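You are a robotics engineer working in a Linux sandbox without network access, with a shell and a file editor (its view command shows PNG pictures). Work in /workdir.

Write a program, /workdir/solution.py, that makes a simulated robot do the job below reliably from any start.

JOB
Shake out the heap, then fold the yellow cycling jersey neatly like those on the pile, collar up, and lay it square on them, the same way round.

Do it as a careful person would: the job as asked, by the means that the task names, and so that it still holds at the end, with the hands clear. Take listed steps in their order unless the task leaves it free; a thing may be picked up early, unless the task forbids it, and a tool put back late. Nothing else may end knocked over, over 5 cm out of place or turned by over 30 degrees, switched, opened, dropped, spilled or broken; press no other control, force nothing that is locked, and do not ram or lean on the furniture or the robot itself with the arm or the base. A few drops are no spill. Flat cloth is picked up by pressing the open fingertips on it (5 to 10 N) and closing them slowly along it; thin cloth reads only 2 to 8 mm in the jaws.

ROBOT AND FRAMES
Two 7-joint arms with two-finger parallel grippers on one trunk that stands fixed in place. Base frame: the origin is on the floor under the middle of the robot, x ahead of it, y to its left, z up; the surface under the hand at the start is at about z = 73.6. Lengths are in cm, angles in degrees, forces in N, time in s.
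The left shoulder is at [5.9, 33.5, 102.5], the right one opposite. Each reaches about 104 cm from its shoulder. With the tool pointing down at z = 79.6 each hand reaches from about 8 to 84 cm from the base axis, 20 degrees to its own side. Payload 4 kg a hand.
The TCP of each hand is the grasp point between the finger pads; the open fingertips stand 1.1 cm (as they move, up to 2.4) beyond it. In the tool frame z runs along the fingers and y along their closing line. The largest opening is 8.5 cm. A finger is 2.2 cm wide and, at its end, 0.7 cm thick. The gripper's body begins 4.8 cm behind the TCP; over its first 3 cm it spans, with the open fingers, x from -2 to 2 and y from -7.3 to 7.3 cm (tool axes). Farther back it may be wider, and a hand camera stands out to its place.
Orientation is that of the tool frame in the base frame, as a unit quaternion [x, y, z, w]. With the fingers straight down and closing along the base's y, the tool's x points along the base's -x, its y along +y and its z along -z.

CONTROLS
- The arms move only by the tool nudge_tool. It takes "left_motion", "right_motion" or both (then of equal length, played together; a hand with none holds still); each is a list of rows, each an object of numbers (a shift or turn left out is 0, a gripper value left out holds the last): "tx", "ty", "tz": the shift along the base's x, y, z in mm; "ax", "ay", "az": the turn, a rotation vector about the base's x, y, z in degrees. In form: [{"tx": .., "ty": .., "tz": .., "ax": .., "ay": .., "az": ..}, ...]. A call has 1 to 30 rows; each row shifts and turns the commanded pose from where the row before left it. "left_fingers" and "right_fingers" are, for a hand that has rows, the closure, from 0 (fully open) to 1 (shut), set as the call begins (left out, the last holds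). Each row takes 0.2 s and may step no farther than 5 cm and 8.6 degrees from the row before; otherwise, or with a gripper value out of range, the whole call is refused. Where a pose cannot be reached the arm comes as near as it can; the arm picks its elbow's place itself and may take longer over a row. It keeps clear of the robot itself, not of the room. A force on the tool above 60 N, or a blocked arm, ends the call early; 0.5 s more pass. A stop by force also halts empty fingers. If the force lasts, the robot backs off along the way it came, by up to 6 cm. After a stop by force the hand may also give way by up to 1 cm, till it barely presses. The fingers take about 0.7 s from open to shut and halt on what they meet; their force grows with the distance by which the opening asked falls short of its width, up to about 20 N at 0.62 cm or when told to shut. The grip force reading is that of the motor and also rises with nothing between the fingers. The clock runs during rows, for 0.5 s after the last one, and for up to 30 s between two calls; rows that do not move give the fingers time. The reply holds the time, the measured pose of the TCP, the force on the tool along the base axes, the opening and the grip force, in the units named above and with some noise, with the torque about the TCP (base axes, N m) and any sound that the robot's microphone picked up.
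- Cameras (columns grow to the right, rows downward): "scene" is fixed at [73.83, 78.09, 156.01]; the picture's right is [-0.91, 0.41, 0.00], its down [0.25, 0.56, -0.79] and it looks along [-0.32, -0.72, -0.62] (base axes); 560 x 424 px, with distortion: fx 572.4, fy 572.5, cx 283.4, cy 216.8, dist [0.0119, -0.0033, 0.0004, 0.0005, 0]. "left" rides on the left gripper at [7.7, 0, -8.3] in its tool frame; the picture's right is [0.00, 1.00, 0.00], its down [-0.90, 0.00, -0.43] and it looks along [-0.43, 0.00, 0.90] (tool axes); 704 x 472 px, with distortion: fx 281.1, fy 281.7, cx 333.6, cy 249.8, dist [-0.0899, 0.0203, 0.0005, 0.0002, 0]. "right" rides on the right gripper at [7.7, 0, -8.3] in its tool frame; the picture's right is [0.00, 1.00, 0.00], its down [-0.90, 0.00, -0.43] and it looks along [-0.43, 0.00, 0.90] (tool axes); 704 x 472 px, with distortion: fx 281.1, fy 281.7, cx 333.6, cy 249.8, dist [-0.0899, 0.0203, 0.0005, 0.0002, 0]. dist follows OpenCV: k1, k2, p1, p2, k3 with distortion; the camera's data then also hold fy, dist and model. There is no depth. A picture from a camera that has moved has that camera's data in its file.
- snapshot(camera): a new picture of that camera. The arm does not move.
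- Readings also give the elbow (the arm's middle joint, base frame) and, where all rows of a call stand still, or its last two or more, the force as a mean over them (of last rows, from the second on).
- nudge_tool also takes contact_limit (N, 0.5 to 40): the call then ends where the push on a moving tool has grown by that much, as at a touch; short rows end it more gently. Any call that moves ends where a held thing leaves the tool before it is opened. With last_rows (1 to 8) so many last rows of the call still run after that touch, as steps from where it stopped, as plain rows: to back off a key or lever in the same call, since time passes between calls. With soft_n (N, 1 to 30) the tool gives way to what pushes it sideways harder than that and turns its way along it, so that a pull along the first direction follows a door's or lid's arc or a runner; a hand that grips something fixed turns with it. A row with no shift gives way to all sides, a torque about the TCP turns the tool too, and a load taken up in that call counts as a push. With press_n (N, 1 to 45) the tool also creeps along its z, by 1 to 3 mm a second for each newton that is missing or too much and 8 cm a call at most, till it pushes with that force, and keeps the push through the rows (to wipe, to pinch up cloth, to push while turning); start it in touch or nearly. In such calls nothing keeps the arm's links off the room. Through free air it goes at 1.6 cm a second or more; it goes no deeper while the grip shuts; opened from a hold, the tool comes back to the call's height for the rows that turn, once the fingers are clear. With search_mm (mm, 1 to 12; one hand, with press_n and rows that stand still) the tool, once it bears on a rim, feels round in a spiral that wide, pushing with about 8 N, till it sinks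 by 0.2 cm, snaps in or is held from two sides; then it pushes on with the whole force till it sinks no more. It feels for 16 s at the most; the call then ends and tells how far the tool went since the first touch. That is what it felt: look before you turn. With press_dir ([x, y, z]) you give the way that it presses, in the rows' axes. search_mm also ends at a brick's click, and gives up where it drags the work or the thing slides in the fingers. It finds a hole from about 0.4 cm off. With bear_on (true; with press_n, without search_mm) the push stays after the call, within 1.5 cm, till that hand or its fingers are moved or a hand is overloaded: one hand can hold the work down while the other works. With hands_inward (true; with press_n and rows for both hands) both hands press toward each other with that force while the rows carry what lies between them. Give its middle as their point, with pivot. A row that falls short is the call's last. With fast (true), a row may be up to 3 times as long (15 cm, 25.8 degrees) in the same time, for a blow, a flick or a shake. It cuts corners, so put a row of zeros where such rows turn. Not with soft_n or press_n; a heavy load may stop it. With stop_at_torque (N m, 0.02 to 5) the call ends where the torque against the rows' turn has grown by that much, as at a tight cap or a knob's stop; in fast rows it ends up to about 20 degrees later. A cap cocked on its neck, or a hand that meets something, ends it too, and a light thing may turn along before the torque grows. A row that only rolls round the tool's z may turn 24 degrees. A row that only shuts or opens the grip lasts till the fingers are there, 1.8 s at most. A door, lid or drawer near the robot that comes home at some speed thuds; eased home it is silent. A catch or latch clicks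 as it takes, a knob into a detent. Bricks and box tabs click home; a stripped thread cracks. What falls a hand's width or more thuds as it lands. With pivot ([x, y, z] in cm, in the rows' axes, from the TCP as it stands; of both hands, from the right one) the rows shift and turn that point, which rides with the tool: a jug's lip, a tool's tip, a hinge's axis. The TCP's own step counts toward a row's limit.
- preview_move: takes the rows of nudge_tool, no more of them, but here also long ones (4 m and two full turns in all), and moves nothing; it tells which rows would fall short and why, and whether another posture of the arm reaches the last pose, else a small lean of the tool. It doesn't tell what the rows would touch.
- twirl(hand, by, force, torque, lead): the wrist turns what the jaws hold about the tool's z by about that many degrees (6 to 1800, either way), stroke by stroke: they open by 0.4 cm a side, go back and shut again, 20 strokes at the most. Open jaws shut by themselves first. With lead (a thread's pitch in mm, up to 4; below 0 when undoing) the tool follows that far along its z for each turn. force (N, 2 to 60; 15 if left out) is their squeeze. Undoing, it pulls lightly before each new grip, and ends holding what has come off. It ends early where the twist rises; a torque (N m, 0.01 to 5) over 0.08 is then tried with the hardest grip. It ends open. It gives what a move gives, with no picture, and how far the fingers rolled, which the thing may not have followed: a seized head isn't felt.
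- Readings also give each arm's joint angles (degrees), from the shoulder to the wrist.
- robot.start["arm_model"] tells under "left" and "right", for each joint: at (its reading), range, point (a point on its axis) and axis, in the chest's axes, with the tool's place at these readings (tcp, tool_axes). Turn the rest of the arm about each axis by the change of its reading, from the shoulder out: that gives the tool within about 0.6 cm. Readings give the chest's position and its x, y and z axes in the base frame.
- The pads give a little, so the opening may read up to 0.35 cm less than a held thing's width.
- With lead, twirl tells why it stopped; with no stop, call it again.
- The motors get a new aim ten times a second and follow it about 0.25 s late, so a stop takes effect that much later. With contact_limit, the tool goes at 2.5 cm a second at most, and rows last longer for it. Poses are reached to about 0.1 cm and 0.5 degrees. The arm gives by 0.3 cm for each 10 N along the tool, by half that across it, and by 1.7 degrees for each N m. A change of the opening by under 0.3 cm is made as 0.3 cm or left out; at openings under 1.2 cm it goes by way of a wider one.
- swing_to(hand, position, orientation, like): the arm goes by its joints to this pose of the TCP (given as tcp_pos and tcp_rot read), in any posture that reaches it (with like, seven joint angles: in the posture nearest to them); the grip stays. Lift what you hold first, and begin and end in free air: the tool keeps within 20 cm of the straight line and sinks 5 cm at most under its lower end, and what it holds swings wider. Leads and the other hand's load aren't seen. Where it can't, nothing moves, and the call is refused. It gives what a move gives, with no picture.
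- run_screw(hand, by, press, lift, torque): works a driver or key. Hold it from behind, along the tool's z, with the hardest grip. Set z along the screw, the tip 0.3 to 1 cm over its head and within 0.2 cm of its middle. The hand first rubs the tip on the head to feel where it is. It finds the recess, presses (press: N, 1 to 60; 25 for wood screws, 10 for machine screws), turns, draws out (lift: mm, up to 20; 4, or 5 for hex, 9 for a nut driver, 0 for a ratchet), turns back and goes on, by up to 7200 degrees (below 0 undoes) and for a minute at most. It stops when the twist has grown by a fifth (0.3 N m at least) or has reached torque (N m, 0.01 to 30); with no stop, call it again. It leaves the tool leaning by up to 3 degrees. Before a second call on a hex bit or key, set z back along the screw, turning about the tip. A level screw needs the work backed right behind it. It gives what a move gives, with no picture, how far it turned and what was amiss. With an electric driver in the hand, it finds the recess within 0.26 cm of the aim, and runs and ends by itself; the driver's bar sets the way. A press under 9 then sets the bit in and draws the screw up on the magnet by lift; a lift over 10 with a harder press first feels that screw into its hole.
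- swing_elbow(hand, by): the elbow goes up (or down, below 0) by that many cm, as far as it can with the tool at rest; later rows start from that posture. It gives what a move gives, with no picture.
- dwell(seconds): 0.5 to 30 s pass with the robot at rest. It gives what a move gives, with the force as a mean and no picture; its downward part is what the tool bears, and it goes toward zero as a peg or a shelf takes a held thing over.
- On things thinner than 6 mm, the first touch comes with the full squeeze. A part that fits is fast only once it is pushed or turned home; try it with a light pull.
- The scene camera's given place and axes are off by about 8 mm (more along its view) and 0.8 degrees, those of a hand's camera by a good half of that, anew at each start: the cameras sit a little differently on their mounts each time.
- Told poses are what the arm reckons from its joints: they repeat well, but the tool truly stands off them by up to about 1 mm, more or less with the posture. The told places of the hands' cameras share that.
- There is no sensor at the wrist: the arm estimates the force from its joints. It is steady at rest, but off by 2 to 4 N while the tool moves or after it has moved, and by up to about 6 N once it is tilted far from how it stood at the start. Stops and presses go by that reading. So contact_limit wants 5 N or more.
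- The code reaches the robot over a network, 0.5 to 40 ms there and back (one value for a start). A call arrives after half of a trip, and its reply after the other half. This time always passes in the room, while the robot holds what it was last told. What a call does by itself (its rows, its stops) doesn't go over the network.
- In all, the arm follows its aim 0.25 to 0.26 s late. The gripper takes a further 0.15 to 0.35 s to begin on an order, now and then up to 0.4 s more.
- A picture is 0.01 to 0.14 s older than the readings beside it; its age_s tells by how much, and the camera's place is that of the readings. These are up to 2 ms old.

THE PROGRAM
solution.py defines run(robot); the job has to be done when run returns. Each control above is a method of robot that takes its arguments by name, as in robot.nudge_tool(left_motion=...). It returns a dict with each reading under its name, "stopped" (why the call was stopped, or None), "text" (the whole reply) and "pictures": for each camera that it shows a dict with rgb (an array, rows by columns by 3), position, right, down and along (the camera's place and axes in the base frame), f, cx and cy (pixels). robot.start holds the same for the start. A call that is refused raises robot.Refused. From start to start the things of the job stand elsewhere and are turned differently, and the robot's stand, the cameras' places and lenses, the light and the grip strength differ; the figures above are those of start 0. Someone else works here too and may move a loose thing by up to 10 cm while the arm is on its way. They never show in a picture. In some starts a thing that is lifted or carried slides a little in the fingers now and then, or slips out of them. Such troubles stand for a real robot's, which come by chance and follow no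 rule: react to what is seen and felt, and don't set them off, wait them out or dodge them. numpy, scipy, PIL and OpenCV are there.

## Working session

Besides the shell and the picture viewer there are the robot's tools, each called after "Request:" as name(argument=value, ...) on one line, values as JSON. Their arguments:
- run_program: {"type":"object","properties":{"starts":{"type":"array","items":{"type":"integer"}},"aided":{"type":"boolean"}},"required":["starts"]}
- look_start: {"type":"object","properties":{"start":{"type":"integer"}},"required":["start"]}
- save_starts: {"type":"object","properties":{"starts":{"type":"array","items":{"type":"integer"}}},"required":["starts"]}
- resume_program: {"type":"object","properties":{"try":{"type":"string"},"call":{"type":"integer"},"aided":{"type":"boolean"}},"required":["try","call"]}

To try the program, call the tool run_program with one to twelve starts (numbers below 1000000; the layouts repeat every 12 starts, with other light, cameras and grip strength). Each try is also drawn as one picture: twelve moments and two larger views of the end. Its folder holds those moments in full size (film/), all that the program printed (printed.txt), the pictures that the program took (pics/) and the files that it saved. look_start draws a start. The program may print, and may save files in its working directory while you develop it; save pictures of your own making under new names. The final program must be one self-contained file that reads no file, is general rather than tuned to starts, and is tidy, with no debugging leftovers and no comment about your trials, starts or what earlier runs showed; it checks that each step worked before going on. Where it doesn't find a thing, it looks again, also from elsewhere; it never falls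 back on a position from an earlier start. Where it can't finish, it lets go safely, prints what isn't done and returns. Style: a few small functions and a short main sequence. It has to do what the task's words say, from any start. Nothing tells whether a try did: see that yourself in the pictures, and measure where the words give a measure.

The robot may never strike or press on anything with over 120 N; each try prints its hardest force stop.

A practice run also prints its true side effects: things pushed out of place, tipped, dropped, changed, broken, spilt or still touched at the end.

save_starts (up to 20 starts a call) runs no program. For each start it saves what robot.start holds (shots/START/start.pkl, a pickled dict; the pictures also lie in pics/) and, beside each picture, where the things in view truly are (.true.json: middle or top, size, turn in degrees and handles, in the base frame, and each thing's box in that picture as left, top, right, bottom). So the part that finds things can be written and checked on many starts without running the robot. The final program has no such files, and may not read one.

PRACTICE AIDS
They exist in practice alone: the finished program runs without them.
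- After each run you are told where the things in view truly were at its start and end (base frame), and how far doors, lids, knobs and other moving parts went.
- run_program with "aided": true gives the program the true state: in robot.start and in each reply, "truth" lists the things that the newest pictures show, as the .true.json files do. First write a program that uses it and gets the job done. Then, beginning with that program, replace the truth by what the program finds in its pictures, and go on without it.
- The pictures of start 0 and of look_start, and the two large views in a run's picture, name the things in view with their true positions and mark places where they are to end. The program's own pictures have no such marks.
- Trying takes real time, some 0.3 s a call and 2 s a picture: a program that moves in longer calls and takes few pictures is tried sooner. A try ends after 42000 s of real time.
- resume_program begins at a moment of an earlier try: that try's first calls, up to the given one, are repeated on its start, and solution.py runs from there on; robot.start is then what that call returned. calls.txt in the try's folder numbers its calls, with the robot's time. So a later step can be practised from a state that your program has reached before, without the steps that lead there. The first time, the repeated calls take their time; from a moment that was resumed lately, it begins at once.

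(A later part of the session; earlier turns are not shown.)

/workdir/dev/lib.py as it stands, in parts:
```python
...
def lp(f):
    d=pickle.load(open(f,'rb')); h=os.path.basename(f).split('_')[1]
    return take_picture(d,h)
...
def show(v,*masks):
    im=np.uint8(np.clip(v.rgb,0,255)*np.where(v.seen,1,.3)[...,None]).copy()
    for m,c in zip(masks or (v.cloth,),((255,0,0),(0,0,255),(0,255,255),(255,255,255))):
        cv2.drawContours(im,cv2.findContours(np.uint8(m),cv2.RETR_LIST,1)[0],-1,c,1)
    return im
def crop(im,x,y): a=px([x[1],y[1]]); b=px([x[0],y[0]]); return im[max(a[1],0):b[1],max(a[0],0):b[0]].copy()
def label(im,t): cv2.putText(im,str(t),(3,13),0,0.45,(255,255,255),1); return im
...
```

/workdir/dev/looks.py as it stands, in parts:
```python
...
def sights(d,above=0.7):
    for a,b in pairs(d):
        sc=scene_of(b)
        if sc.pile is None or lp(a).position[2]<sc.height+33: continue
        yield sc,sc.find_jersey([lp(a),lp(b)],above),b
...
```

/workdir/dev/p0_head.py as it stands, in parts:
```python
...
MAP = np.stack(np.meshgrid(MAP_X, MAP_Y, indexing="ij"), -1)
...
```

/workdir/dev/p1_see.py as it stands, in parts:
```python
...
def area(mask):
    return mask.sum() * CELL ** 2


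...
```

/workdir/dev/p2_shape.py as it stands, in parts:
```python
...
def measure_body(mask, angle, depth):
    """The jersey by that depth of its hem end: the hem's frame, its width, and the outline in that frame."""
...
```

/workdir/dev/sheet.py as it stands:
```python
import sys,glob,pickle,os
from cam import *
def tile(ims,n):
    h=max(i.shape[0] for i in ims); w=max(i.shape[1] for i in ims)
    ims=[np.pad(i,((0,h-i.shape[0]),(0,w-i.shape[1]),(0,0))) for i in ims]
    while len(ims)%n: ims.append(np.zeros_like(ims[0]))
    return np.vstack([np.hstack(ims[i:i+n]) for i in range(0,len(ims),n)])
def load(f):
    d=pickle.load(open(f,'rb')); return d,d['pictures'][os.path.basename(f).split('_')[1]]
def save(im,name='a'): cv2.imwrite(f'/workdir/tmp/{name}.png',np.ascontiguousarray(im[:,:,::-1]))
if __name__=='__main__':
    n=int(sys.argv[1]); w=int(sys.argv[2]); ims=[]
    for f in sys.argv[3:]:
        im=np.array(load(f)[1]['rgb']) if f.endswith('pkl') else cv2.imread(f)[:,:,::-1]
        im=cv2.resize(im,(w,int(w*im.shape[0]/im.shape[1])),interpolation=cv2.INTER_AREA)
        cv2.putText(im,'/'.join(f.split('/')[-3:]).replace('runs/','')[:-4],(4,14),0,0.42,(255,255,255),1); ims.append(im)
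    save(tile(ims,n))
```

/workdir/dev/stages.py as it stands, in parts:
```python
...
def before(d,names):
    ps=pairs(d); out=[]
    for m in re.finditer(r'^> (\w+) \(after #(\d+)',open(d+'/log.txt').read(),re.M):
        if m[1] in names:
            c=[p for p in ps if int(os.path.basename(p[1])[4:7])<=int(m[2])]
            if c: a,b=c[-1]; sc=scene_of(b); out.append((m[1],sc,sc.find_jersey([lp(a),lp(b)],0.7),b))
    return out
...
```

```bash
cd /workdir/dev; for f in build.sh hook.py res.py x2.py which.py v.py looks.py stages.py rep.py fin.py mv.sh ed.py fake.py; do echo "#### $f"; cat $f; done
```

```text
#### build.sh
#!/bin/bash
cd /workdir/dev; cat p[0-9]_*.py "$@" hook.py > ../solution.py; python3 -c "exec(open('../solution.py').read())"; date
#### hook.py


# ---- development hooks
import time as _time, pickle as _pickle, traceback as _tb
_T0=_time.time(); _SC=[]; _P=[]
def log(*a):
    with open('log.txt','a') as f: print(*a,file=f)
def _things(r):
    t=r.get('truth'); return (t['things'] if isinstance(t,dict) else t) or []
def _state(sc):
    return {k:(('F',v.origin,v.angle) if isinstance(v,Frame) else ('B',np.packbits(v)) if isinstance(v,np.ndarray) and v.dtype==bool else v) for k,v in vars(sc).items() if k!='arms'}
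class _Proxy:
    def __init__(s,robot): s.r=robot; s.start=robot.start; s.Refused=robot.Refused; s.n=0
    def __getattr__(s,name):
        def f(**kw):
            try: r=getattr(s.r,name)(**kw)
            except s.Refused as e: log('  REFUSED',name,kw.get('hand'),np.round(kw.get('position',0)),str(e)[:160]); raise
            s.n+=1
            if name=='snapshot':
                c=kw['camera']
                _pickle.dump({**r,'pictures':{c:r['pictures'][c]},'scene':_state(_SC[-1]) if _SC else None},open(f'snap{s.n:03d}_{c}_.pkl','wb'))
                log(f'  #{s.n} snap {c}',*[(t['own_corners'],t['neck'],t['lies_open'],t['top_z']) for t in _things(r) if 'own_corners' in t and c=='right'])
            else:
                log(f"  #{s.n} [{_time.time()-_T0:.0f}s t={r.get('time_s')}] {name}",{k:(len(v) if 'motion' in k else v) for k,v in kw.items() if k not in('position','orientation','like','press_dir')},'STOP '+r['stopped'][:110] if r.get('stopped') else '',*[f"\n      {h}: {r[h+'_tcp_pos']} w={r[h+'_gripper_width']} F={r[h+'_ft_force']} q={np.round(r[h+'_joint angles']).astype(int).tolist()}" for h in HANDS if h+'_motion' in kw or kw.get('hand')==h])
            return r
        return f
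def _wrap(name):
    f=globals()[name]
    def g(*a,**k):
        log('>',name,f'(after #{_P[0].n})')
        try: r=f(*a,**k)
        except Exception as e: log('! ',name,repr(e)[:200]); raise
        if name=='plan': log('   cost',round(r.cost),{h:np.round(x.at[:2],1).tolist() for h,x in r.holds.items()})
        return r
    globals()[name]=g
for _n in 'plan draw_out open_out lay_by_hem spread fold_side fold_in_half stack recover'.split():
    if _n in globals(): _wrap(_n)
_init=Scene.__init__
def _i(s,*a): _init(s,*a); _SC.append(s)
Scene.__init__=_i
_run=run
def peek(arms,cams=('scene','left','right')):
    for c in cams:
        r=_P[0].r.snapshot(camera=c); _P[0].n+=1
        cv2.imwrite(f'peek{_P[0].n:03d}_{c}.jpg',np.asarray(r['pictures'][c]['rgb'],np.uint8)[:,:,::-1])
    log(f'  #{_P[0].n} peek',*[(t['own_corners'],t['neck'],t['lies_open'],t['top_z']) for t in _things(r) if 'own_corners' in t])
_hm=has_moved
def has_moved(*a):
    r=_hm(*a)
    if r: log('MOVED')
    return r and not VAR.get('ignore_moves')
VAR={}
def run(robot):
    if 'variant' in globals(): VAR.update(variant(robot)); log('VAR',VAR)
    _P.append(_Proxy(robot))
    try: _run(_P[0])
    except Exception: log(_tb.format_exc()); print(_tb.format_exc().splitlines()[-1])
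#### res.py
"""res.py body.py RUNDIR... : build a solution that restores the scene state of one of these tries (picked by its pose) and runs body(scene)"""
import sys,glob,pickle,base64,zlib,os,re,subprocess
body=sys.argv[1]; S=[]
for a in sys.argv[2:]:
    d,call=a.split(':'); d='/workdir/runs/'+d
    t=[float(l.split()[1]) for l in open(d+'/calls.txt') if l.split()[0]==call][0]
    fs=[f for f in sorted(glob.glob(d+'/snap*.pkl'))]
    ok=[f for f in fs if int(os.path.basename(f)[4:7])<=int(call)] or fs[:1]
    S.append((t,int(call),pickle.load(open(ok[-1],'rb'))['scene']))
src=open(body).read()+f'''
def run(robot):
    import pickle,base64,zlib
    S=pickle.loads(zlib.decompress(base64.b64decode({base64.b64encode(zlib.compress(pickle.dumps(S)))!r})))
    t,n,st=min(S,key=lambda s:abs(s[0]-robot.start['time_s']))
    robot.n=n
    if 'left_tcp_pos' not in robot.start:
        robot.start={{**robot.start,**robot.dwell(seconds=0.5)}}
    scene=Scene(Arms(robot))
    for k,v in st.items():
        if isinstance(v,tuple) and isinstance(v[0],str): v=Frame(v[1],v[2]) if v[0]=='F' else np.unpackbits(v[1]).reshape(MAP.shape[:2])>0
        setattr(scene,k,v)
    log('resumed',t,robot.start['time_s'])
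    body(scene)
'''
open('/workdir/tmp/_res.py','w').write(src); subprocess.run(['/workdir/dev/build.sh','/workdir/tmp/_res.py'])
#### x2.py
def variant(robot): return dict(ignore_moves=1,tries=2,half=(3.6,2.9,1.7,2.6,4,0.3),stack=(4.5,1.6,3.2,0.3))
def body(scene):
    stack(scene, fold_in_half(scene, scene.look()))
#### which.py
_K={0: [50.03, 21.16, 102.79, 44.48, -11.8, 105.88, 333.6, 572.4], 1: [42.89, 16.59, 108.54, 49.12, -23.29, 102.04, 333.6, 572.4], 2: [53.95, 6.42, 109.29, 48.62, -39.65, 103.11, 333.6, 572.4], 3: [47.13, 42.4, 108.85, 44.94, -9.66, 106.48, 333.6, 572.4], 4: [48.23, 25.24, 107.21, 41.46, -19.78, 109.73, 333.6, 572.4], 5: [46.38, 28.25, 103.31, 45.41, -7.23, 103.32, 333.6, 572.4], 6: [42.21, 18.28, 110.74, 50.55, -20.01, 105.09, 333.6, 572.4], 7: [37.59, -2.2, 99.46, 43.97, -44.73, 109.41, 333.6, 572.4], 8: [49.81, 21.68, 105.63, 49.05, -23.34, 105.24, 333.6, 572.4], 9: [44.43, 12.02, 108.36, 44.99, -30.5, 110.32, 333.6, 572.4], 10: [44.46, 11.59, 104.23, 46.35, -28.5, 104.81, 333.6, 572.4], 11: [53.9, 6.5, 106.61, 46.64, -41.95, 110.11, 333.6, 572.4], 12: [47.67, 26.04, 108.55, 50.89, -18.91, 104.95, 333.6, 572.4], 13: [44.75, 10.55, 103.47, 49.79, -21.83, 101.44, 333.6, 546.8], 14: [44.94, 9.71, 108.42, 39.14, -24.2, 111.02, 333.6, 572.4], 15: [53.99, 47.47, 102.27, 37.47, -3.76, 104.38, 333.6, 572.4], 16: [51.3, 17.84, 100.2, 48.58, -24.38, 106.59, 333.6, 562.2], 17: [45.51, 29.77, 104.37, 44.57, -11.35, 111.29, 333.6, 572.4], 18: [50.41, 20.22, 105.24, 41.23, -20.57, 108.4, 333.6, 572.4], 19: [37.32, -4.7, 109.56, 41.52, -43.54, 111.94, 333.6, 572.4], 20: [48.53, 24.58, 104.22, 50.25, -20.76, 100.86, 333.6, 572.4], 21: [43.69, 14.42, 111.49, 45.93, -29.09, 109.68, 333.6, 572.4], 22: [43.85, 13.84, 110.68, 50.64, -29.35, 102.66, 333.6, 572.4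], 23: [45.61, 6.11, 112.45, 48.24, -40.11, 105.12, 333.6, 572.4], 24: [45.36, 29.91, 110.23, 43.5, -14.95, 107.64, 333.6, 572.4], 25: [43.8, 13.97, 104.32, 47.24, -26.93, 108.22, 333.6, 572.4], 26: [44.33, 12.12, 110.5, 45.43, -29.87, 106.89, 333.6, 549.7], 27: [43.59, 32.5, 107.77, 45.47, -6.57, 111.17, 333.6, 544.5], 28: [42.93, 16.47, 108.91, 51.47, -17.28, 102.41, 333.6, 572.4], 29: [45.39, 29.84, 102.73, 51.43, -17.68, 103.39, 333.6, 572.4], 30: [49.59, 22.14, 106.37, 50.94, -19.08, 103.75, 333.6, 572.4], 31: [37.46, -3.2, 104.41, 39.98, -48.3, 110.78, 333.6, 572.4], 32: [43.09, 16.1, 108.88, 43.3, -15.44, 107.39, 333.6, 572.4], 33: [43.89, 13.51, 104.58, 46.3, -28.48, 105.53, 333.6, 572.4], 34: [52.44, 14.11, 101.91, 47.48, -26.38, 108.44, 333.6, 572.4], 35: [45.19, 8.7, 102.75, 51.85, -42.96, 102.15, 333.6, 572.4], 36: [46.42, 28.24, 101.37, 44.46, -11.72, 107.8, 333.6, 572.4], 37: [42.96, 16.44, 105.91, 49.77, -21.86, 106.31, 333.6, 572.4], 38: [44.93, 9.66, 103.98, 48.68, -38.15, 107.72, 333.6, 572.4], 39: [44.09, 31.77, 108.01, 45.45, -6.94, 103.92, 333.6, 572.4]}
def which(robot):
    d=robot.start; k=np.array(list(d['left_tcp_pos'])+list(d['right_tcp_pos'])+[d['pictures']['left']['cx'],d['pictures']['scene']['f']])
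    return min(_K,key=lambda s:np.linalg.norm(k-_K[s]))
#### v.py
def variant(robot):
    s=which(robot)%12
    return dict(peek=1,ignore_moves=1,rounds=5,side=[(0,4,1.5,1.5,50),(90,3,2.0,1.5,30),(0,4,1.5,2.2,0)][s%3],
      half=[(-1,0,4.5),(-1,90,4.5),(1,90,4.5),(-1,0,3.5)][s%4],stack=[(90,5),(0,6),(0,6),(90,4)][s%4])
#### looks.py
"""looks.py RUN [starts] : one row per start, one fused top view per look"""
from lib import *
def pairs(d):
    fs=sorted(glob.glob(d+'/snap*.pkl')); n=lambda f:int(os.path.basename(f)[4:7])
    return [(a,b) for a,b in zip(fs,fs[1:]) if n(b)==n(a)+1 and '_left' in a and '_right' in b]
def sights(d,above=0.7):
    for a,b in pairs(d):
        sc=scene_of(b)
        if sc.pile is None or lp(a).position[2]<sc.height+33: continue
        yield sc,sc.find_jersey([lp(a),lp(b)],above),b
if __name__=='__main__':
    run=sys.argv[1]; ds=sorted(glob.glob(f'../runs/{run}_start*'),key=lambda d:int(d.split('start')[1]))
    sl=eval('slice('+os.environ.get('SL','None')+')'); k=float(os.environ.get('K',.7)); cols=int(os.environ.get('C',2))
    if len(sys.argv)>2: ds=[d for d in ds if d.split('start')[1] in sys.argv[2:]]
    rows=[]
    for d in ds:
        ims=[]
        for sc,si,f in list(sights(d))[sl]:
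            if si is None: continue
            p=MAP[si.mask]; x,y=(p.min(0)+p.max(0))/2; x=max(x,40)
            v=max(si.views,key=lambda v:v.seen[si.mask].sum())
            im=cv2.resize(crop(show(v,si.mask),(x-29,x+29),(y-32,y+32)),None,fx=k,fy=k,interpolation=cv2.INTER_AREA)
            ims.append(label(im,d.split('start')[1]+' #'+os.path.basename(f)[4:7]))
        if ims: rows.append(tile(ims,len(ims)))
    save(tile(rows,cols))
#### stages.py
"""stages.py RUN starts : the last look before each of the named steps, large, with a 5 cm grid of dots"""
from lib import *
import re
from looks import pairs
def before(d,names):
    ps=pairs(d); out=[]
    for m in re.finditer(r'^> (\w+) \(after #(\d+)',open(d+'/log.txt').read(),re.M):
        if m[1] in names:
            c=[p for p in ps if int(os.path.basename(p[1])[4:7])<=int(m[2])]
            if c: a,b=c[-1]; sc=scene_of(b); out.append((m[1],sc,sc.find_jersey([lp(a),lp(b)],0.7),b))
    return out
if __name__=='__main__':
    k=float(os.environ.get('K',1.5)); rows=[]; W=float(os.environ.get('W',23))
    for s in sys.argv[2:]:
        d=f'../runs/{sys.argv[1]}_start{s}'; ims=[]; c=None
        for n,sc,si,f in before(d,os.environ.get('N','fold_side fold_in_half stack').split()):
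            p=MAP[si.mask]; c=(p.min(0)+p.max(0))/2 if c is None else c; x,y=c
            v=min(si.views,key=lambda v:v.rgb[si.mask&v.seen].mean()+1000*(~v.seen[si.mask]).mean())
            fr,size=fit_rectangle(si.mask,sc.edge.angle)
            im=show(v,si.mask&False); im[::20,::20]=0
            im=cv2.resize(crop(im,(x-27,x+27),(y-W,y+W)),None,fx=k,fy=k,interpolation=cv2.INTER_CUBIC)
            ims.append(label(im,f'{s} #{os.path.basename(f)[4:7]} {size.round(1)} {fr.angle:.0f}'))
        if ims: rows.append(tile(ims,len(ims)))
    save(tile(rows,int(os.environ.get('C',1))))
#### rep.py
"""rep.py DIR : stage top views, final pictures and cropped peeks of one try"""
from lib import *
from looks import sights
d='../runs/'+sys.argv[1]; ims=[]; S=int(os.environ.get('S',330))
for sc,si,f in list(sights(d))[eval('slice('+os.environ.get('SL','None')+')')]:
    if si is None: continue
    p=MAP[si.mask]; x,y=(p.min(0)+p.max(0))/2; W=np.ptp(p,axis=0).max()/2+3
    v=min(si.views,key=lambda v:v.rgb[si.mask&v.seen].mean()+1000*(~v.seen[si.mask]).mean())
    fr,size=fit_rectangle(si.mask,sc.edge.angle); im=show(v,si.mask&False); im[::20,::20]=0
    ims.append(label(cv2.resize(crop(im,(x-W,x+W),(y-W,y+W)),(S,S),interpolation=cv2.INTER_CUBIC),f'#{os.path.basename(f)[4:7]} {size.round(1)} {fr.angle:.0f}'))
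for f in sorted(glob.glob(d+'/snap*'))[-2:]:
    p=lp(f); sc=scene_of(f); c=project(p,np.r_[sc.pile.origin,sc.height+5],Z6)
    ims.append(cv2.resize(cv2.getRectSubPix(p.rgb,(300,300),tuple(c.tolist())),(S,S)))
if len(sys.argv)>2:
  for f in sorted(glob.glob(d+'/peek*')):
    if f.split('_')[-1][0] in sys.argv[2]:
        im=cv2.imread(f)[:,:,::-1]; im=im[60:400,165:505] if 'scene' not in f else im[:,60:484]
        ims.append(label(cv2.resize(im,(S,S),interpolation=cv2.INTER_AREA),os.path.basename(f)[4:-4]))
save(tile(ims,int(os.environ.get('C',6))))
#### fin.py
from lib import *
def final(f,k=3,up=0.5):
    sc=scene_of(f); v=sc.view(lp(f),sc.emblem[2]-sc.height+up); x,y=sc.pile.origin
    m=min(blobs(v.cloth,50),key=lambda b:norm(MAP[b]-sc.pile.origin).min()); r=sc.pile.local(outline(m))
    im=show(v,m&False); im=cv2.resize(crop(im,(x-18,x+18),(y-18,y+18)),None,fx=k,fy=k,interpolation=cv2.INTER_CUBIC); o=px([x+18,y+18])
    c=sc.pile.world(np.array([[1,1],[1,-1],[-1,-1],[-1,1]])*sc.size/2); c=(np.stack([(115-c[:,1])/CELL,(115-c[:,0])/CELL],-1)-o+.5)*k
    cv2.polylines(im,[np.int32(c)],True,(0,0,255),1)
    return label(im,f"{f.split('/')[-2][:3]}/{f.split('/')[-2][9:]} x{r[:,0].min():.1f}..{r[:,0].max():.1f} y{r[:,1].min():.1f}..{r[:,1].max():.1f}")
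if __name__=='__main__':
    d='../runs/'+sys.argv[1]
    ims=[final(sorted(glob.glob(d+'/snap*'))[-2]),final(sorted(glob.glob('../runs/010_start12/snap*'))[11],up=-1)]
    ims+=[cv2.imread(f)[:,60:492,::-1] for f in sorted(glob.glob(d+'/peek*scene*'))[-6:]]
    save(tile(ims,4))
#### mv.sh
grep -A2 "nudge_tool.*ion': \([5-9]\|1[0-9]\)}\|fingers': 1.0" ../runs/$1/log.txt | grep -v "^--" | cut -c1-82 | paste - - - | sed 's/  */ /g; s/nudge_tool[^\t]*//; s/q=[^\t]*//g'; grep "peek" ../runs/$1/log.txt | grep -v VAR | cut -c1-160; grep -A3 "^!\|MOVED\|Trace" ../runs/$1/log.txt | cut -c1-200 | head -20
#### ed.py
import re
def sub(f,a,b):
    s=open(f).read(); assert s.count(a)==1,(f,a,s.count(a)); open(f,'w').write(s.replace(a,b))
def subfn(f,name,new):
    s=open(f).read(); m=re.search(r'^( *)def '+name+r'\(.*?(?=^\n*(?:\1(?:def|class) |def |class |# ---)|\Z)',s,re.S|re.M); assert m,name
    tail='\n\n' if m.end()==len(s) else ''
    if not new: open(f,'w').write(s[:m.start()]+s[m.end():].lstrip('\n')); return
    open(f,'w').write(s[:m.start()]+new.strip('\n')+'\n'+tail+s[m.end():])
#### fake.py
"""dry run of solution.py against stored pictures: a kinematic stand-in that renders a flat top view"""
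from lib import *
import lib
from looks import sights
def report(way):
    print('  cost',round(way.cost),{h:x.at[:2].round(1).tolist() for h,x in way.holds.items()})
    for st in (way.stations[0],way.stations[len(way.stations)//2],way.stations[-1]):
        print('     ',*[f"{h[0]} {p.round().astype(int).tolist()} z={(r.apply(UP)[:2]*57).round().astype(int).tolist()} yaw={round(bearing(r.apply([1,0,0])))} d={norm(posture(h,p,r)[2][0]):.0f} |" for h,(p,r) in st.items()])
class Stop(Exception): pass
def pinch(scene,way,sight,*a,**k): report(way); raise Stop
lib.pinch=pinch
def tr(name,*a):
    print(name)
    try: getattr(lib,name)(*a)
    except Stop: pass
if __name__=='__main__':
  lib.VAR=dict(side=(0,4,1.5,1.5,50),half=(-1,0,4.5),stack=(90,5))
  for s in (1,8):
    L=list(sights(f'../runs/007_start{s}'))
    for sc,si,f in L:
        h=find_hem(si.mask,1.6*sc.size[1]); print(f[-14:],bool(h),h and lies_flat(sc,si,h[0]),si.ink)
    tr('draw_out',L[0][0],L[0][1],find_limb(L[0][1].mask))
    hem,w,ring=measure_body(si.mask,sc.edge.angle,sc.size[0]); print(hem.origin,hem.angle,w,ring[:,0].min(),sc.edge.origin)
    if s==1:
      for side in (1,-1): tr('fold_side',sc,si,side,6.5)
      si.mask&=abs(hem.local(MAP)[...,1])<10.5; tr('fold_in_half',sc,si)
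      si.mask&=hem.local(MAP)[...,0]>-23.5; tr('stack',sc,si)
```

```bash
cd /workdir/dev; cat lib.py; ls ../runs; ls ../runs/013_start12 | head -60; nproc; free -g
```

```text
import os,glob,pickle,json,sys,time
for f in sorted(glob.glob('/workdir/dev/p[0-9]_*.py')): exec(compile(open(f).read(),f,'exec'))
from sheet import tile,save
def lp(f):
    d=pickle.load(open(f,'rb')); h=os.path.basename(f).split('_')[1]
    return take_picture(d,h)
def truth(s):
    import data
    return data.start(s%12)[1:]
def px(p): p=np.asarray(p); return np.stack([(115-p[...,1])/CELL,(115-p[...,0])/CELL],-1).round().astype(np.int32)
def show(v,*masks):
    im=np.uint8(np.clip(v.rgb,0,255)*np.where(v.seen,1,.3)[...,None]).copy()
    for m,c in zip(masks or (v.cloth,),((255,0,0),(0,0,255),(0,255,255),(255,255,255))):
        cv2.drawContours(im,cv2.findContours(np.uint8(m),cv2.RETR_LIST,1)[0],-1,c,1)
    return im
def crop(im,x,y): a=px([x[1],y[1]]); b=px([x[0],y[0]]); return im[max(a[1],0):b[1],max(a[0],0):b[0]].copy()
def label(im,t): cv2.putText(im,str(t),(3,13),0,0.45,(255,255,255),1); return im
Z6=np.zeros(6)
def scene_of(f):
    sc=Scene(None)
    for k,v in pickle.load(open(f,'rb'))['scene'].items():
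        if isinstance(v,tuple) and isinstance(v[0],str): v=Frame(v[1],v[2]) if v[0]=='F' else np.unpackbits(v[1]).reshape(MAP.shape[:2])>0
        setattr(sc,k,v)
    return sc
002_start2
003_start0
004_start0
004_start1
004_start4
004_start8
006_start0
006_start1
006_start10
006_start11
006_start2
006_start3
006_start4
006_start5
006_start6
006_start7
006_start8
006_start9
007_start0
007_start1
007_start10
007_start11
007_start2
007_start3
007_start4
007_start5
007_start6
007_start7
007_start8
007_start9
008_start9
009_start6
010_start12
010_start13
010_start14
010_start15
010_start16
010_start17
010_start18
010_start19
010_start20
010_start21
010_start22
010_start23
011_start12
012_start12
013_start12
calls.txt
film
film.png
log.txt
peek180_scene.jpg
peek181_left.jpg
peek182_right.jpg
peek184_scene.jpg
peek185_left.jpg
peek186_right.jpg
peek188_scene.jpg
peek189_left.jpg
peek190_right.jpg
peek207_scene.jpg
peek208_left.jpg
peek209_right.jpg
peek211_scene.jpg
peek212_left.jpg
peek213_right.jpg
peek215_scene.jpg
peek216_left.jpg
peek217_right.jpg
peek219_scene.jpg
peek220_left.jpg
peek221_right.jpg
pics
printed.txt
snap170_left_.pkl
snap171_right_.pkl
snap174_left_.pkl
snap175_right_.pkl
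snap197_left_.pkl
snap198_right_.pkl
snap201_left_.pkl
snap202_right_.pkl
snap227_right_.pkl
snap229_right_.pkl
solution.py
2
               total        used        free      shared  buff/cache   available
Mem:               3           0           3           0           0           3
Swap:              0           0           0
```

```bash
cd /workdir/dev; python3 fin.py 013_start12
```

```text
(no output)
```

View /workdir/tmp/a.png

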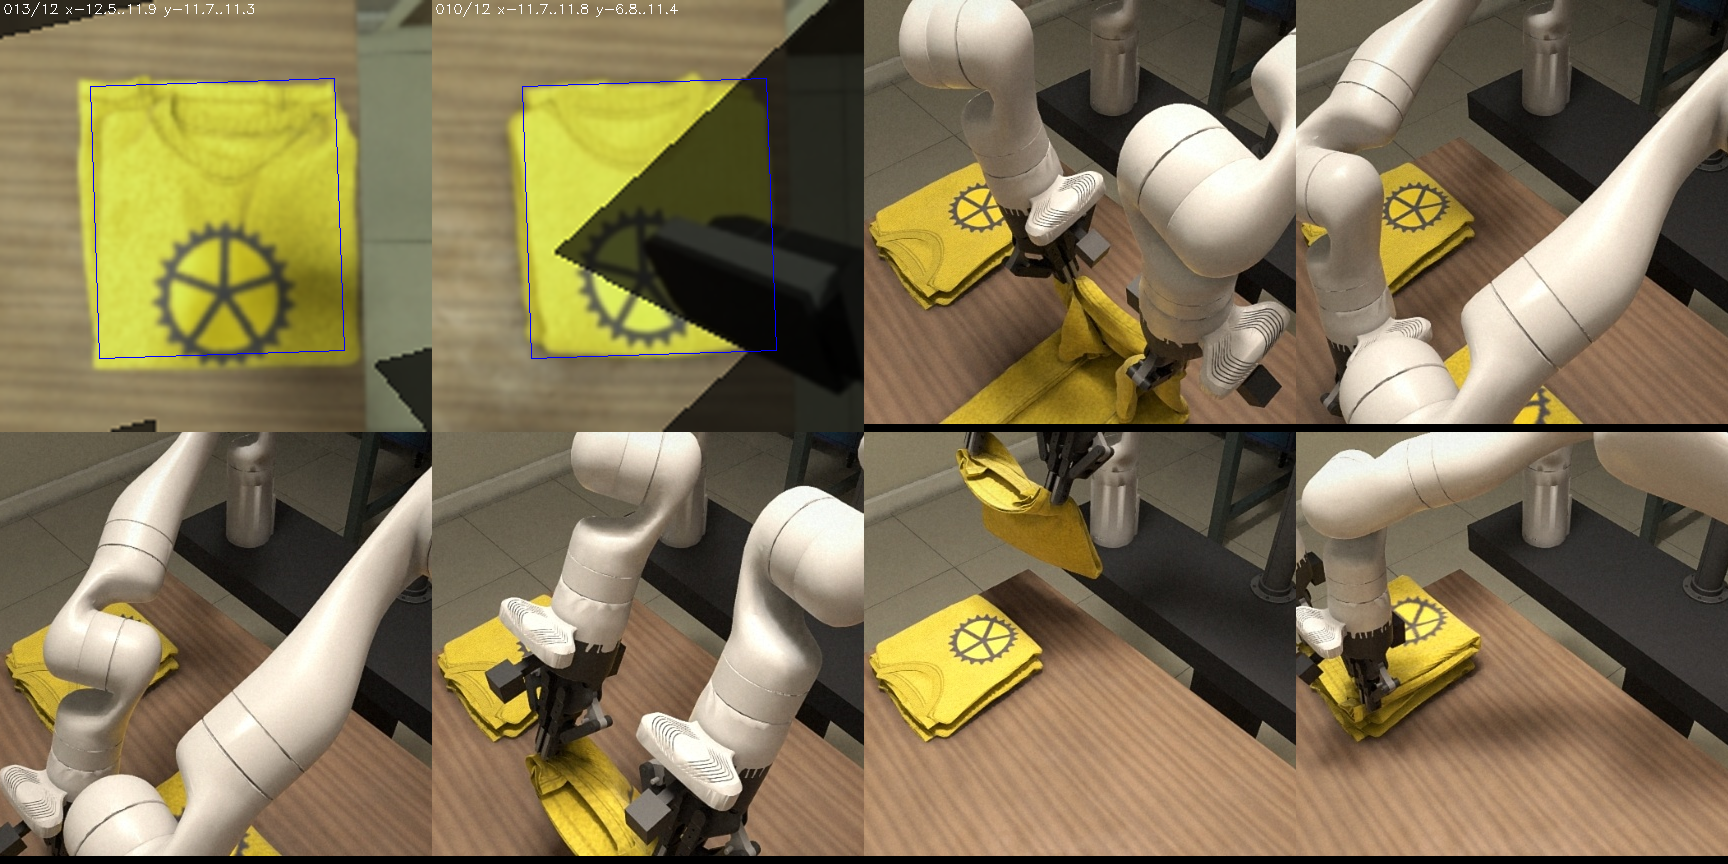

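```bash
cd /workdir/dev; python3 - <<'E'
import pickle,glob,json
d=pickle.load(open('../runs/013_start12/snap229_right_.pkl','rb'))
print(d.keys()); t=d['truth']
print(json.dumps(t)[:3500])
E
grep -c REFUSED ../runs/010_start*/log.txt ../runs/01[123]_start*/log.txt
```

```text
dict_keys(['stopped', 'text', 'taken', 'truth', 'pictures', 'scene'])
[{"name": "yellow cycling jersey", "centre": [49.1, -22.0, 79.0], "corners": [[38.7, -11.9, 80.2], [39.4, -32.9, 79.7], [61.7, -31.2, 78.3], [61.8, -10.2, 78.5]], "top_z": 82.0, "own_corners": [[62.0, -15.2, 79.0], [61.2, -26.8, 79.0], [48.1, -31.8, 78.5], [46.3, -13.3, 78.6]], "lies_open": 0.29, "neck": [58.8, -23.3, 78.3]}, {"name": "folded yellow jersey", "centre": [50.5, -21.5, 76.7], "size": [21.5, 24.4, 2.1], "yaw": -86.0, "tilt": 0, "foot_top_z": [75.7, 77.7]}, {"name": "folded yellow jersey", "centre": [51.4, -20.9, 74.6], "size": [21.5, 24.4, 2.1], "yaw": -89.0, "tilt": 0, "foot_top_z": [73.4, 75.8]}]
../runs/010_start12/log.txt:0
../runs/010_start13/log.txt:0
../runs/010_start14/log.txt:2
../runs/010_start15/log.txt:2
../runs/010_start16/log.txt:0
../runs/010_start17/log.txt:0
../runs/010_start18/log.txt:2
../runs/010_start19/log.txt:4
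../runs/010_start20/log.txt:2
../runs/010_start21/log.txt:0
../runs/010_start22/log.txt:0
../runs/010_start23/log.txt:20
../runs/011_start12/log.txt:0
../runs/012_start12/log.txt:0
../runs/013_start12/log.txt:0
```

```bash
cd /workdir/dev; cut -c1-170 ../runs/013_start12/log.txt | head -150
```

```text
VAR {'ignore_moves': 1, 'tries': 2, 'half': (3.6, 2.9, 1.7, 2.6, 4, 0.3), 'stack': (4.5, 1.6, 3.2, 0.3)}
resumed 337.2 336.8
  #167 [1s t=337.5] nudge_tool {'left_motion': 1, 'right_motion': 1, 'left_fingers': 0.0, 'right_fingers': 0.0}  
      left: [35.56, 21.47, 120.56] w=8.52 F=[0.5, -1.5, 0.8] q=[23, -19, 2, 98, 0, 73, 1] 
      right: [32.31, -5.99, 120.21] w=8.52 F=[-1.3, -2.2, 2.0] q=[46, -18, 1, 105, -1, 55, 1]
  #168 [1s t=338.4] swing_to {'hand': 'left'}  
      left: [34.07, 22.12, 120.72] w=8.52 F=[0.5, -1.9, 0.9] q=[23, -19, 1, 97, 0, 78, 1]
  #169 [2s t=339.4] swing_to {'hand': 'right'}  
      right: [31.78, -6.5, 120.32] w=8.52 F=[0.6, -2.5, 0.2] q=[46, -16, 0, 101, 0, 61, 1]
  #170 snap left
  #171 snap right ([[74.4, 22.1, 75.3], [74.8, 10.5, 74.9], [40.7, 6.7, 75.5], [39.7, 19.8, 76.1]], [28.2, 13.3, 73.8], 0.55, 77.5)
> fold_in_half (after #171)
> plan (after #171)
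   cost 89 {'left': [29.1, 21.8], 'right': [30.4, 5.2]}
  #172 [9s t=348.0] swing_to {'hand': 'left'}  
      left: [29.09, 21.85, 87.77] w=8.52 F=[0.8, -1.1, 1.6] q=[34, 11, 4, 132, 6, 40, -128]
  #173 [11s t=351.5] swing_to {'hand': 'right'}  
      right: [30.36, 5.36, 87.95] w=8.52 F=[-0.4, -0.4, 2.1] q=[50, 25, 0, 112, -18, 34, 57]
  #174 snap left
  #175 snap right ([[74.4, 22.1, 75.3], [74.8, 10.5, 74.9], [40.7, 6.7, 75.5], [39.7, 19.8, 76.1]], [28.2, 13.3, 73.8], 0.55, 77.5)
  #176 [19s t=353.8] nudge_tool {'left_motion': 5, 'right_motion': 5, 'left_fingers': 0.5764705882352941, 'right_fingers': 0.5764705882352941}  
      left: [29.12, 21.89, 76.71] w=3.64 F=[0.5, 0.1, 1.0] q=[34, 31, 4, 140, 9, 12, -132] 
      right: [30.44, 5.29, 76.87] w=3.64 F=[0.6, 0.1, 1.7] q=[45, 39, -8, 117, -22, 15, 64]
  #177 [29s t=355.1] nudge_tool {'left_motion': 4, 'right_motion': 4, 'press_n': 8.0}  
      left: [29.11, 21.87, 76.29] w=3.67 F=[-0.9, -0.2, 5.0] q=[34, 32, 5, 140, 9, 11, -132] 
      right: [30.46, 5.32, 76.36] w=3.64 F=[0.8, -0.6, 5.7] q=[45, 40, -8, 117, -22, 14, 64]
  #178 [41s t=356.4] nudge_tool {'left_motion': 4, 'right_motion': 4, 'press_n': 8.0}  
      left: [29.12, 21.89, 76.26] w=3.67 F=[-0.4, 0.0, 6.6] q=[34, 32, 5, 140, 9, 11, -132] 
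      right: [30.45, 5.31, 76.33] w=3.67 F=[0.5, 0.8, 7.3] q=[45, 40, -8, 117, -22, 13, 64]
  #179 [69s t=358.9] nudge_tool {'left_motion': 1, 'right_motion': 1, 'press_n': 8.0, 'left_fingers': 1.0, 'right_fingers': 1.0}  
      left: [29.29, 21.78, 76.39] w=0.27 F=[1.1, -1.2, 8.2] q=[34, 32, 5, 139, 9, 12, -132] 
      right: [30.52, 5.4, 76.48] w=0.27 F=[2.1, -0.5, 7.6] q=[45, 40, -8, 117, -22, 13, 64]
  #182 peek ([[73.7, 21.8, 75.4], [74.2, 10.4, 74.9], [39.7, 6.5, 75.5], [38.7, 19.9, 76.1]], [28.4, 13.7, 74.1], 0.53, 77.5)
  #183 [95s t=361.2] nudge_tool {'left_motion': 9, 'right_motion': 9}  
      left: [48.65, 23.31, 90.91] w=0.27 F=[0.1, -2.2, -0.2] q=[1, 34, -10, 89, -3, 69, -102] 
      right: [49.74, 5.98, 90.6] w=0.27 F=[0.2, 3.0, 1.0] q=[36, 49, 1, 58, -13, 80, 61]
  #186 peek ([[73.5, 21.9, 75.4], [74.0, 10.4, 74.9], [52.8, 7.7, 75.6], [52.2, 20.4, 76.3]], [47.7, 14.2, 88.6], 0.35, 89.9)
  #187 [120s t=363.6] nudge_tool {'left_motion': 8, 'right_motion': 8}  
      left: [67.59, 24.16, 78.27] w=0.27 F=[0.0, -2.7, 0.6] q=[6, 62, -3, 53, 2, 71, -102] 
      right: [67.87, 6.9, 78.22] w=0.27 F=[0.5, 0.8, 1.8] q=[31, 66, 4, 46, -13, 58, 70]
  #190 peek ([[73.4, 21.6, 75.5], [74.0, 10.4, 75.0], [59.6, 5.9, 74.4], [57.9, 22.8, 74.5]], [66.7, 15.3, 76.2], 0.29, 77.1)
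  #191 [137s t=365.1] nudge_tool {'left_motion': 1, 'right_motion': 1, 'left_fingers': 0.7058823529411764, 'right_fingers': 0.7058823529411764}  
      left: [67.59, 24.15, 78.27] w=2.48 F=[0.0, -1.7, 0.0] q=[6, 62, -3, 53, 2, 71, -102] 
      right: [67.88, 6.79, 78.15] w=2.45 F=[-0.2, 0.5, 0.4] q=[31, 66, 4, 46, -13, 58, 70]
  #192 [146s t=366.3] nudge_tool {'left_motion': 2, 'right_motion': 2}  
      left: [71.56, 24.23, 78.27] w=2.48 F=[0.4, -0.7, 0.4] q=[6, 69, -2, 37, 1, 80, -101] 
      right: [71.9, 6.88, 78.14] w=2.48 F=[1.3, 0.2, 0.0] q=[29, 74, 4, 28, -13, 69, 69]
  #193 [154s t=367.4] nudge_tool {'left_motion': 3, 'right_motion': 3}  
      left: [72.0, 24.25, 91.25] w=2.48 F=[-0.3, -1.1, -0.8] q=[7, 66, -2, 19, 1, 101, -101] 
      right: [71.42, 5.95, 90.93] w=2.48 F=[-1.0, -1.9, -0.5] q=[28, 68, 4, 16, -12, 85, 66]
  #194 [155s t=369.1] nudge_tool {'left_motion': 1, 'right_motion': 1, 'left_fingers': 0.0, 'right_fingers': 0.0}  
      left: [71.96, 24.24, 91.24] w=8.48 F=[0.4, 0.3, 0.3] q=[7, 67, -2, 18, 1, 102, -101] 
      right: [71.41, 6.02, 91.06] w=8.52 F=[0.7, 0.0, 0.8] q=[28, 68, 4, 16, -12, 85, 66]
  #195 [158s t=374.9] swing_to {'hand': 'left'}  
      left: [38.04, 23.06, 120.41] w=8.48 F=[0.1, -1.9, 0.8] q=[18, -19, 1, 101, 0, 66, 1]
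  #196 [160s t=379.0] swing_to {'hand': 'right'}  
      right: [40.56, -4.23, 120.33] w=8.52 F=[-1.3, -3.7, 0.6] q=[40, -6, 0, 93, -1, 58, 1]
  #197 snap left
  #198 snap right ([[73.5, 21.4, 75.4], [74.0, 10.2, 75.0], [59.6, 5.8, 74.5], [57.9, 22.8, 74.5]], [71.0, 14.7, 74.3], 0.3, 76.9)
> stack (after #198)
> plan (after #198)
   cost 29 {'left': [70.0, 24.9], 'right': [71.1, 6.4]}
  #199 [166s t=384.6] swing_to {'hand': 'left'}  
      left: [69.99, 24.95, 87.67] w=8.48 F=[1.4, 0.4, 0.2] q=[8, 54, 2, 51, -2, 74, -10]
  #200 [168s t=388.2] swing_to {'hand': 'right'}  
      right: [71.36, 6.38, 87.86] w=8.52 F=[-0.1, -2.8, 0.3] q=[35, 60, -1, 42, 13, 61, -36]
  #201 snap left
  #202 snap right ([[73.5, 21.4, 75.4], [74.0, 10.2, 75.0], [59.6, 5.8, 74.5], [57.9, 22.8, 74.5]], [71.0, 14.7, 74.3], 0.3, 76.9)
  #203 [176s t=390.3] nudge_tool {'left_motion': 5, 'right_motion': 5, 'left_fingers': 0.47058823529411764, 'right_fingers': 0.47058823529411764}  
      left: [69.98, 24.95, 76.73] w=4.49 F=[0.1, -0.7, 1.6] q=[7, 61, 0, 57, 0, 62, -10] 
      right: [71.23, 6.45, 77.03] w=4.52 F=[0.1, -2.2, 1.2] q=[35, 66, 0, 49, 14, 48, -40]
  #204 [187s t=391.6] nudge_tool {'left_motion': 4, 'right_motion': 4, 'press_n': 8.0}  
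      left: [70.07, 24.93, 76.41] w=4.52 F=[-2.1, 0.0, 6.2] q=[7, 62, 0, 57, 0, 61, -10] 
      right: [71.26, 6.42, 76.42] w=4.52 F=[-0.8, -4.1, 4.9] q=[35, 67, 0, 49, 14, 48, -40]
  #205 [198s t=392.9] nudge_tool {'left_motion': 4, 'right_motion': 4, 'press_n': 8.0}  
      left: [70.1, 24.91, 76.36] w=4.52 F=[-2.5, -0.3, 8.5] q=[7, 62, 0, 57, 0, 61, -10] 
      right: [71.26, 6.46, 76.37] w=4.56 F=[-0.9, -3.6, 6.6] q=[35, 67, 0, 49, 14, 47, -40]
  #206 [284s t=398.4] nudge_tool {'left_motion': 1, 'right_motion': 1, 'press_n': 8.0, 'left_fingers': 1.0, 'right_fingers': 1.0}  
      left: [70.15, 24.57, 76.69] w=0.68 F=[0.7, -4.4, 8.0] q=[8, 61, 0, 57, 0, 61, -10] 
      right: [71.29, 6.76, 76.6] w=0.32 F=[-2.1, -1.4, 8.0] q=[35, 67, 0, 49, 14, 47, -39]
  #209 peek ([[73.6, 21.7, 74.7], [73.9, 9.4, 75.3], [59.8, 5.8, 74.5], [58.2, 22.9, 74.5]], [71.4, 14.0, 74.2], 0.28, 77.3)
  #210 [323s t=400.3] nudge_tool {'left_motion': 6, 'right_motion': 6}  
      left: [59.67, 24.33, 92.4] w=0.65 F=[1.2, -4.6, -0.1] q=[16, 25, 6, 104, 4, 28, -18] 
      right: [60.8, 5.78, 92.31] w=0.32 F=[-0.1, -0.6, -1.3] q=[45, 43, 5, 70, 16, 51, -47]
  #213 peek ([[64.6, 21.8, 90.8], [64.4, 8.2, 89.2], [59.0, 5.3, 80.2], [55.4, 22.7, 80.2]], [61.8, 13.5, 89.8], 0.16, 93.1)
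  #214 [410s t=404.6] nudge_tool {'left_motion': 18, 'right_motion': 18}  
      left: [35.13, -13.01, 105.24] w=0.65 F=[-0.4, -4.6, 1.1] q=[66, 26, -7, 77, 27, 72, -81] 
      right: [35.92, -31.61, 105.09] w=0.32 F=[-0.4, -1.3, 0.0] q=[32, -19, 18, 125, 15, 51, -19]
  #217 peek ([[40.1, -15.5, 103.6], [39.5, -29.2, 102.0], [34.5, -32.0, 93.0], [31.3, -14.5, 92.8]], [37.0, -23.9, 102.6], 0.14, 106.0)
  #218 [482s t=408.7] nudge_tool {'left_motion': 18, 'right_motion': 18}  
      left: [58.31, -12.32, 80.95] w=0.65 F=[0.7, -3.1, 8.2] q=[39, 62, -11, 48, 15, 66, -52] 
      right: [59.23, -30.85, 80.59] w=0.32 F=[-2.7, 0.1, 12.3] q=[15, 46, 22, 87, -20, 51, 15]
  #221 peek ([[61.9, -15.1, 79.1], [61.2, -28.1, 78.8], [48.2, -31.8, 78.5], [46.4, -13.3, 78.6]], [59.1, -23.1, 78.4], 0.28, 81.9)
  #222 [531s t=411.6] nudge_tool {'left_motion': 1, 'right_motion': 1, 'left_fingers': 0.47058823529411764, 'right_fingers': 0.47058823529411764}  
      left: [58.26, -12.51, 81.26] w=4.52 F=[0.7, -0.4, 0.2] q=[39, 62, -11, 48, 15, 66, -52] 
      right: [59.22, -30.82, 80.75] w=4.56 F=[2.0, -0.7, 2.5] q=[15, 46, 22, 87, -19, 51, 15]
  #223 [539s t=413.1] nudge_tool {'left_motion': 3, 'right_motion': 3}  
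      left: [57.75, -12.1, 93.1] w=4.52 F=[0.2, -0.9, 1.0] q=[40, 57, -11, 37, 13, 83, -49] 
      right: [59.24, -30.77, 92.93] w=4.56 F=[1.6, 0.1, 1.0] q=[16, 37, 24, 78, -14, 68, 11]
  #224 [540s t=414.4] nudge_tool {'left_motion': 1, 'right_motion': 1, 'left_fingers': 0.0, 'right_fingers': 0.0}  
      left: [57.75, -12.1, 93.09] w=8.52 F=[-0.1, -0.8, 1.4] q=[40, 57, -11, 37, 13, 83, -49] 
      right: [59.24, -30.77, 92.92] w=8.52 F=[1.7, -0.1, 1.6] q=[16, 37, 24, 78, -14, 68, 11]
  #225 [541s t=417.6] swing_to {'hand': 'left'}  
      left: [39.94, 32.0, 130.02] w=8.52 F=[1.0, -1.4, 0.2] q=[2, 0, 1, 60, 0, 108, -2]
  #226 [543s t=419.6] swing_to {'hand': 'right'}  
      right: [44.26, -23.3, 104.1] w=8.52 F=[-0.3, -0.8, 2.1] q=[16, 6, 3, 102, 0, 63, 1]
  #227 snap right ([[62.0, -15.2, 79.0], [61.2, -26.8, 79.0], [48.1, -31.8, 78.5], [46.3, -13.3, 78.6]], [58.8, -23.3, 78.3], 0.29, 82.0)
  #228 [545s t=422.4] swing_to {'hand': 'right'}  
      right: [42.51, -23.82, 88.41] w=8.52 F=[0.7, -2.4, 2.6] q=[15, 14, 1, 129, -2, 22, 3]
  #229 snap right ([[62.0, -15.2, 79.0], [61.2, -26.8, 79.0], [48.1, -31.8, 78.5], [46.3, -13.3, 78.6]], [58.8, -23.3, 78.3], 0.29, 82.0)
```

```bash
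cd /workdir/dev; ls ../runs/013_start12/film ../runs/013_start12/pics | head -60; python3 - <<'E'
from lib import *
fs=sorted(glob.glob('../runs/013_start12/film/*'))
print(fs[-3:])
ims=[cv2.imread(f)[:,:,::-1] for f in fs[-2:]]
print([i.shape for i in ims])
ims.append(lp('../runs/013_start12/snap229_right_.pkl').rgb)
save(tile(ims,3))
E
```

```text
../runs/013_start12/film:
00_337s.png
01_355s.png
02_359s.png
03_361s.png
04_364s.png
05_385s.png
06_385s.png
07_398s.png
08_400s.png
09_405s.png
10_409s.png
11_422s.png

../runs/013_start12/pics:
203_right.json
203_right.png
207_left.json
207_left.png
208_right.json
208_right.png
211_left.json
211_left.png
212_right.json
212_right.png
218_scene.json
218_scene.png
219_left.json
219_left.png
220_right.json
220_right.png
222_scene.json
222_scene.png
223_left.json
223_left.png
224_right.json
224_right.png
226_scene.json
226_scene.png
227_left.json
227_left.png
228_right.json
228_right.png
235_left.json
235_left.png
236_right.json
236_right.png
240_left.json
240_left.png
241_right.json
241_right.png
246_scene.json
246_scene.png
247_left.json
247_left.png
248_right.json
248_right.png
250_scene.json
250_scene.png
251_left.json
['../runs/013_start12/film/09_405s.png', '../runs/013_start12/film/10_409s.png', '../runs/013_start12/film/11_422s.png']
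[(400, 640, 3), (400, 640, 3)]
```

View /workdir/tmp/a.png

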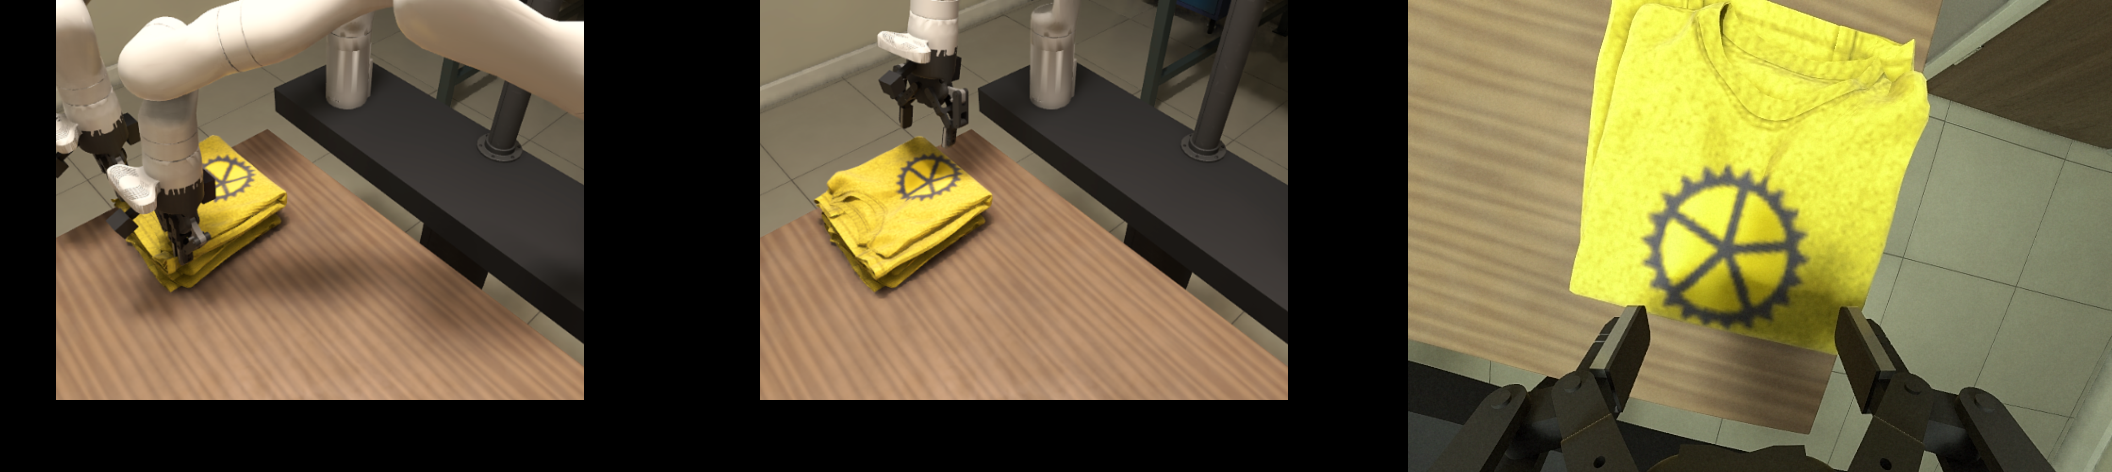

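```bash
cd /workdir/dev; cat > t2.py <<'E'
from lib import *
from stages import before
ims=[]
for s in range(12,24):
    d=f'../runs/010_start{s}'
    b=before(d,['fold_side'])
    if not b:
        from looks import sights
        sc,si,f=list(sights(d))[3]
    else: n,sc,si,f=b[0]
    t=[t for t in pickle.load(open(f,'rb'))['truth'] if 'neck' in t][0]
    p=MAP[si.mask]; x,y=(p.min(0)+p.max(0))/2
    v=min(si.views,key=lambda v:v.rgb[si.mask&v.seen].mean()+1000*(~v.seen[si.mask]).mean())
    hem,w,ring=measure_body(si.mask,sc.edge.angle,sc.size[0])
    print(s,f[-14:],t['lies_open'],round(t['top_z']-sc.height,1),'w',round(w,1),'len',round(-ring[:,0].min(),1),'pile',sc.size.round(1),'ang',round(hem.angle-sc.edge.angle,1),'area',area(si.mask))
    im=cv2.resize(crop(show(v,si.mask&False),(x-27,x+27),(y-27,y+27)),None,fx=2,fy=2,interpolation=cv2.INTER_CUBIC)
    ims.append(label(im,f"{s} open {t['lies_open']}"))
save(tile(ims,4))
E
python3 t2.py
```

```text
12 099_right_.pkl 0.89 4.0 w 34.1 len 47.3 pile [22.7 20.4] ang 2.2 area 1606.75
13 109_right_.pkl 0.89 3.4 w 32.7 len 48.2 pile [22.5 20.4] ang -0.7 area 1588.9375
14 102_right_.pkl 0.91 4.1 w 35.3 len 48.3 pile [23.3 21. ] ang -0.0 area 1702.8125
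15 099_right_.pkl 0.91 3.8 w 35.0 len 48.2 pile [23.3 21. ] ang -0.6 area 1686.375
16 099_right_.pkl 0.89 3.8 w 34.2 len 47.9 pile [23.  20.7] ang 1.6 area 1635.5625
17 099_right_.pkl 0.86 4.1 w 32.1 len 47.1 pile [22.4 20.3] ang 1.9 area 1544.5
18 099_right_.pkl 0.91 4.1 w 34.4 len 48.2 pile [22.9 20.7] ang 1.2 area 1659.9375
19 106_right_.pkl 0.93 2.9 w 34.5 len 48.2 pile [23.  20.8] ang -1.2 area 1692.9375
20 100_right_.pkl 0.91 3.1 w 34.2 len 47.8 pile [22.4 20.2] ang -1.1 area 1644.5
21 109_right_.pkl 0.9 4.0 w 33.8 len 47.9 pile [22.6 20.4] ang 0.3 area 1627.0625
22 084_right_.pkl 0.66 4.2 w 34.6 len 35.0 pile [23.  20.8] ang -6.8 area 1207.125
23 107_right_.pkl 0.91 4.4 w 34.2 len 48.5 pile [23.  20.9] ang -0.0 area 1660.375
```

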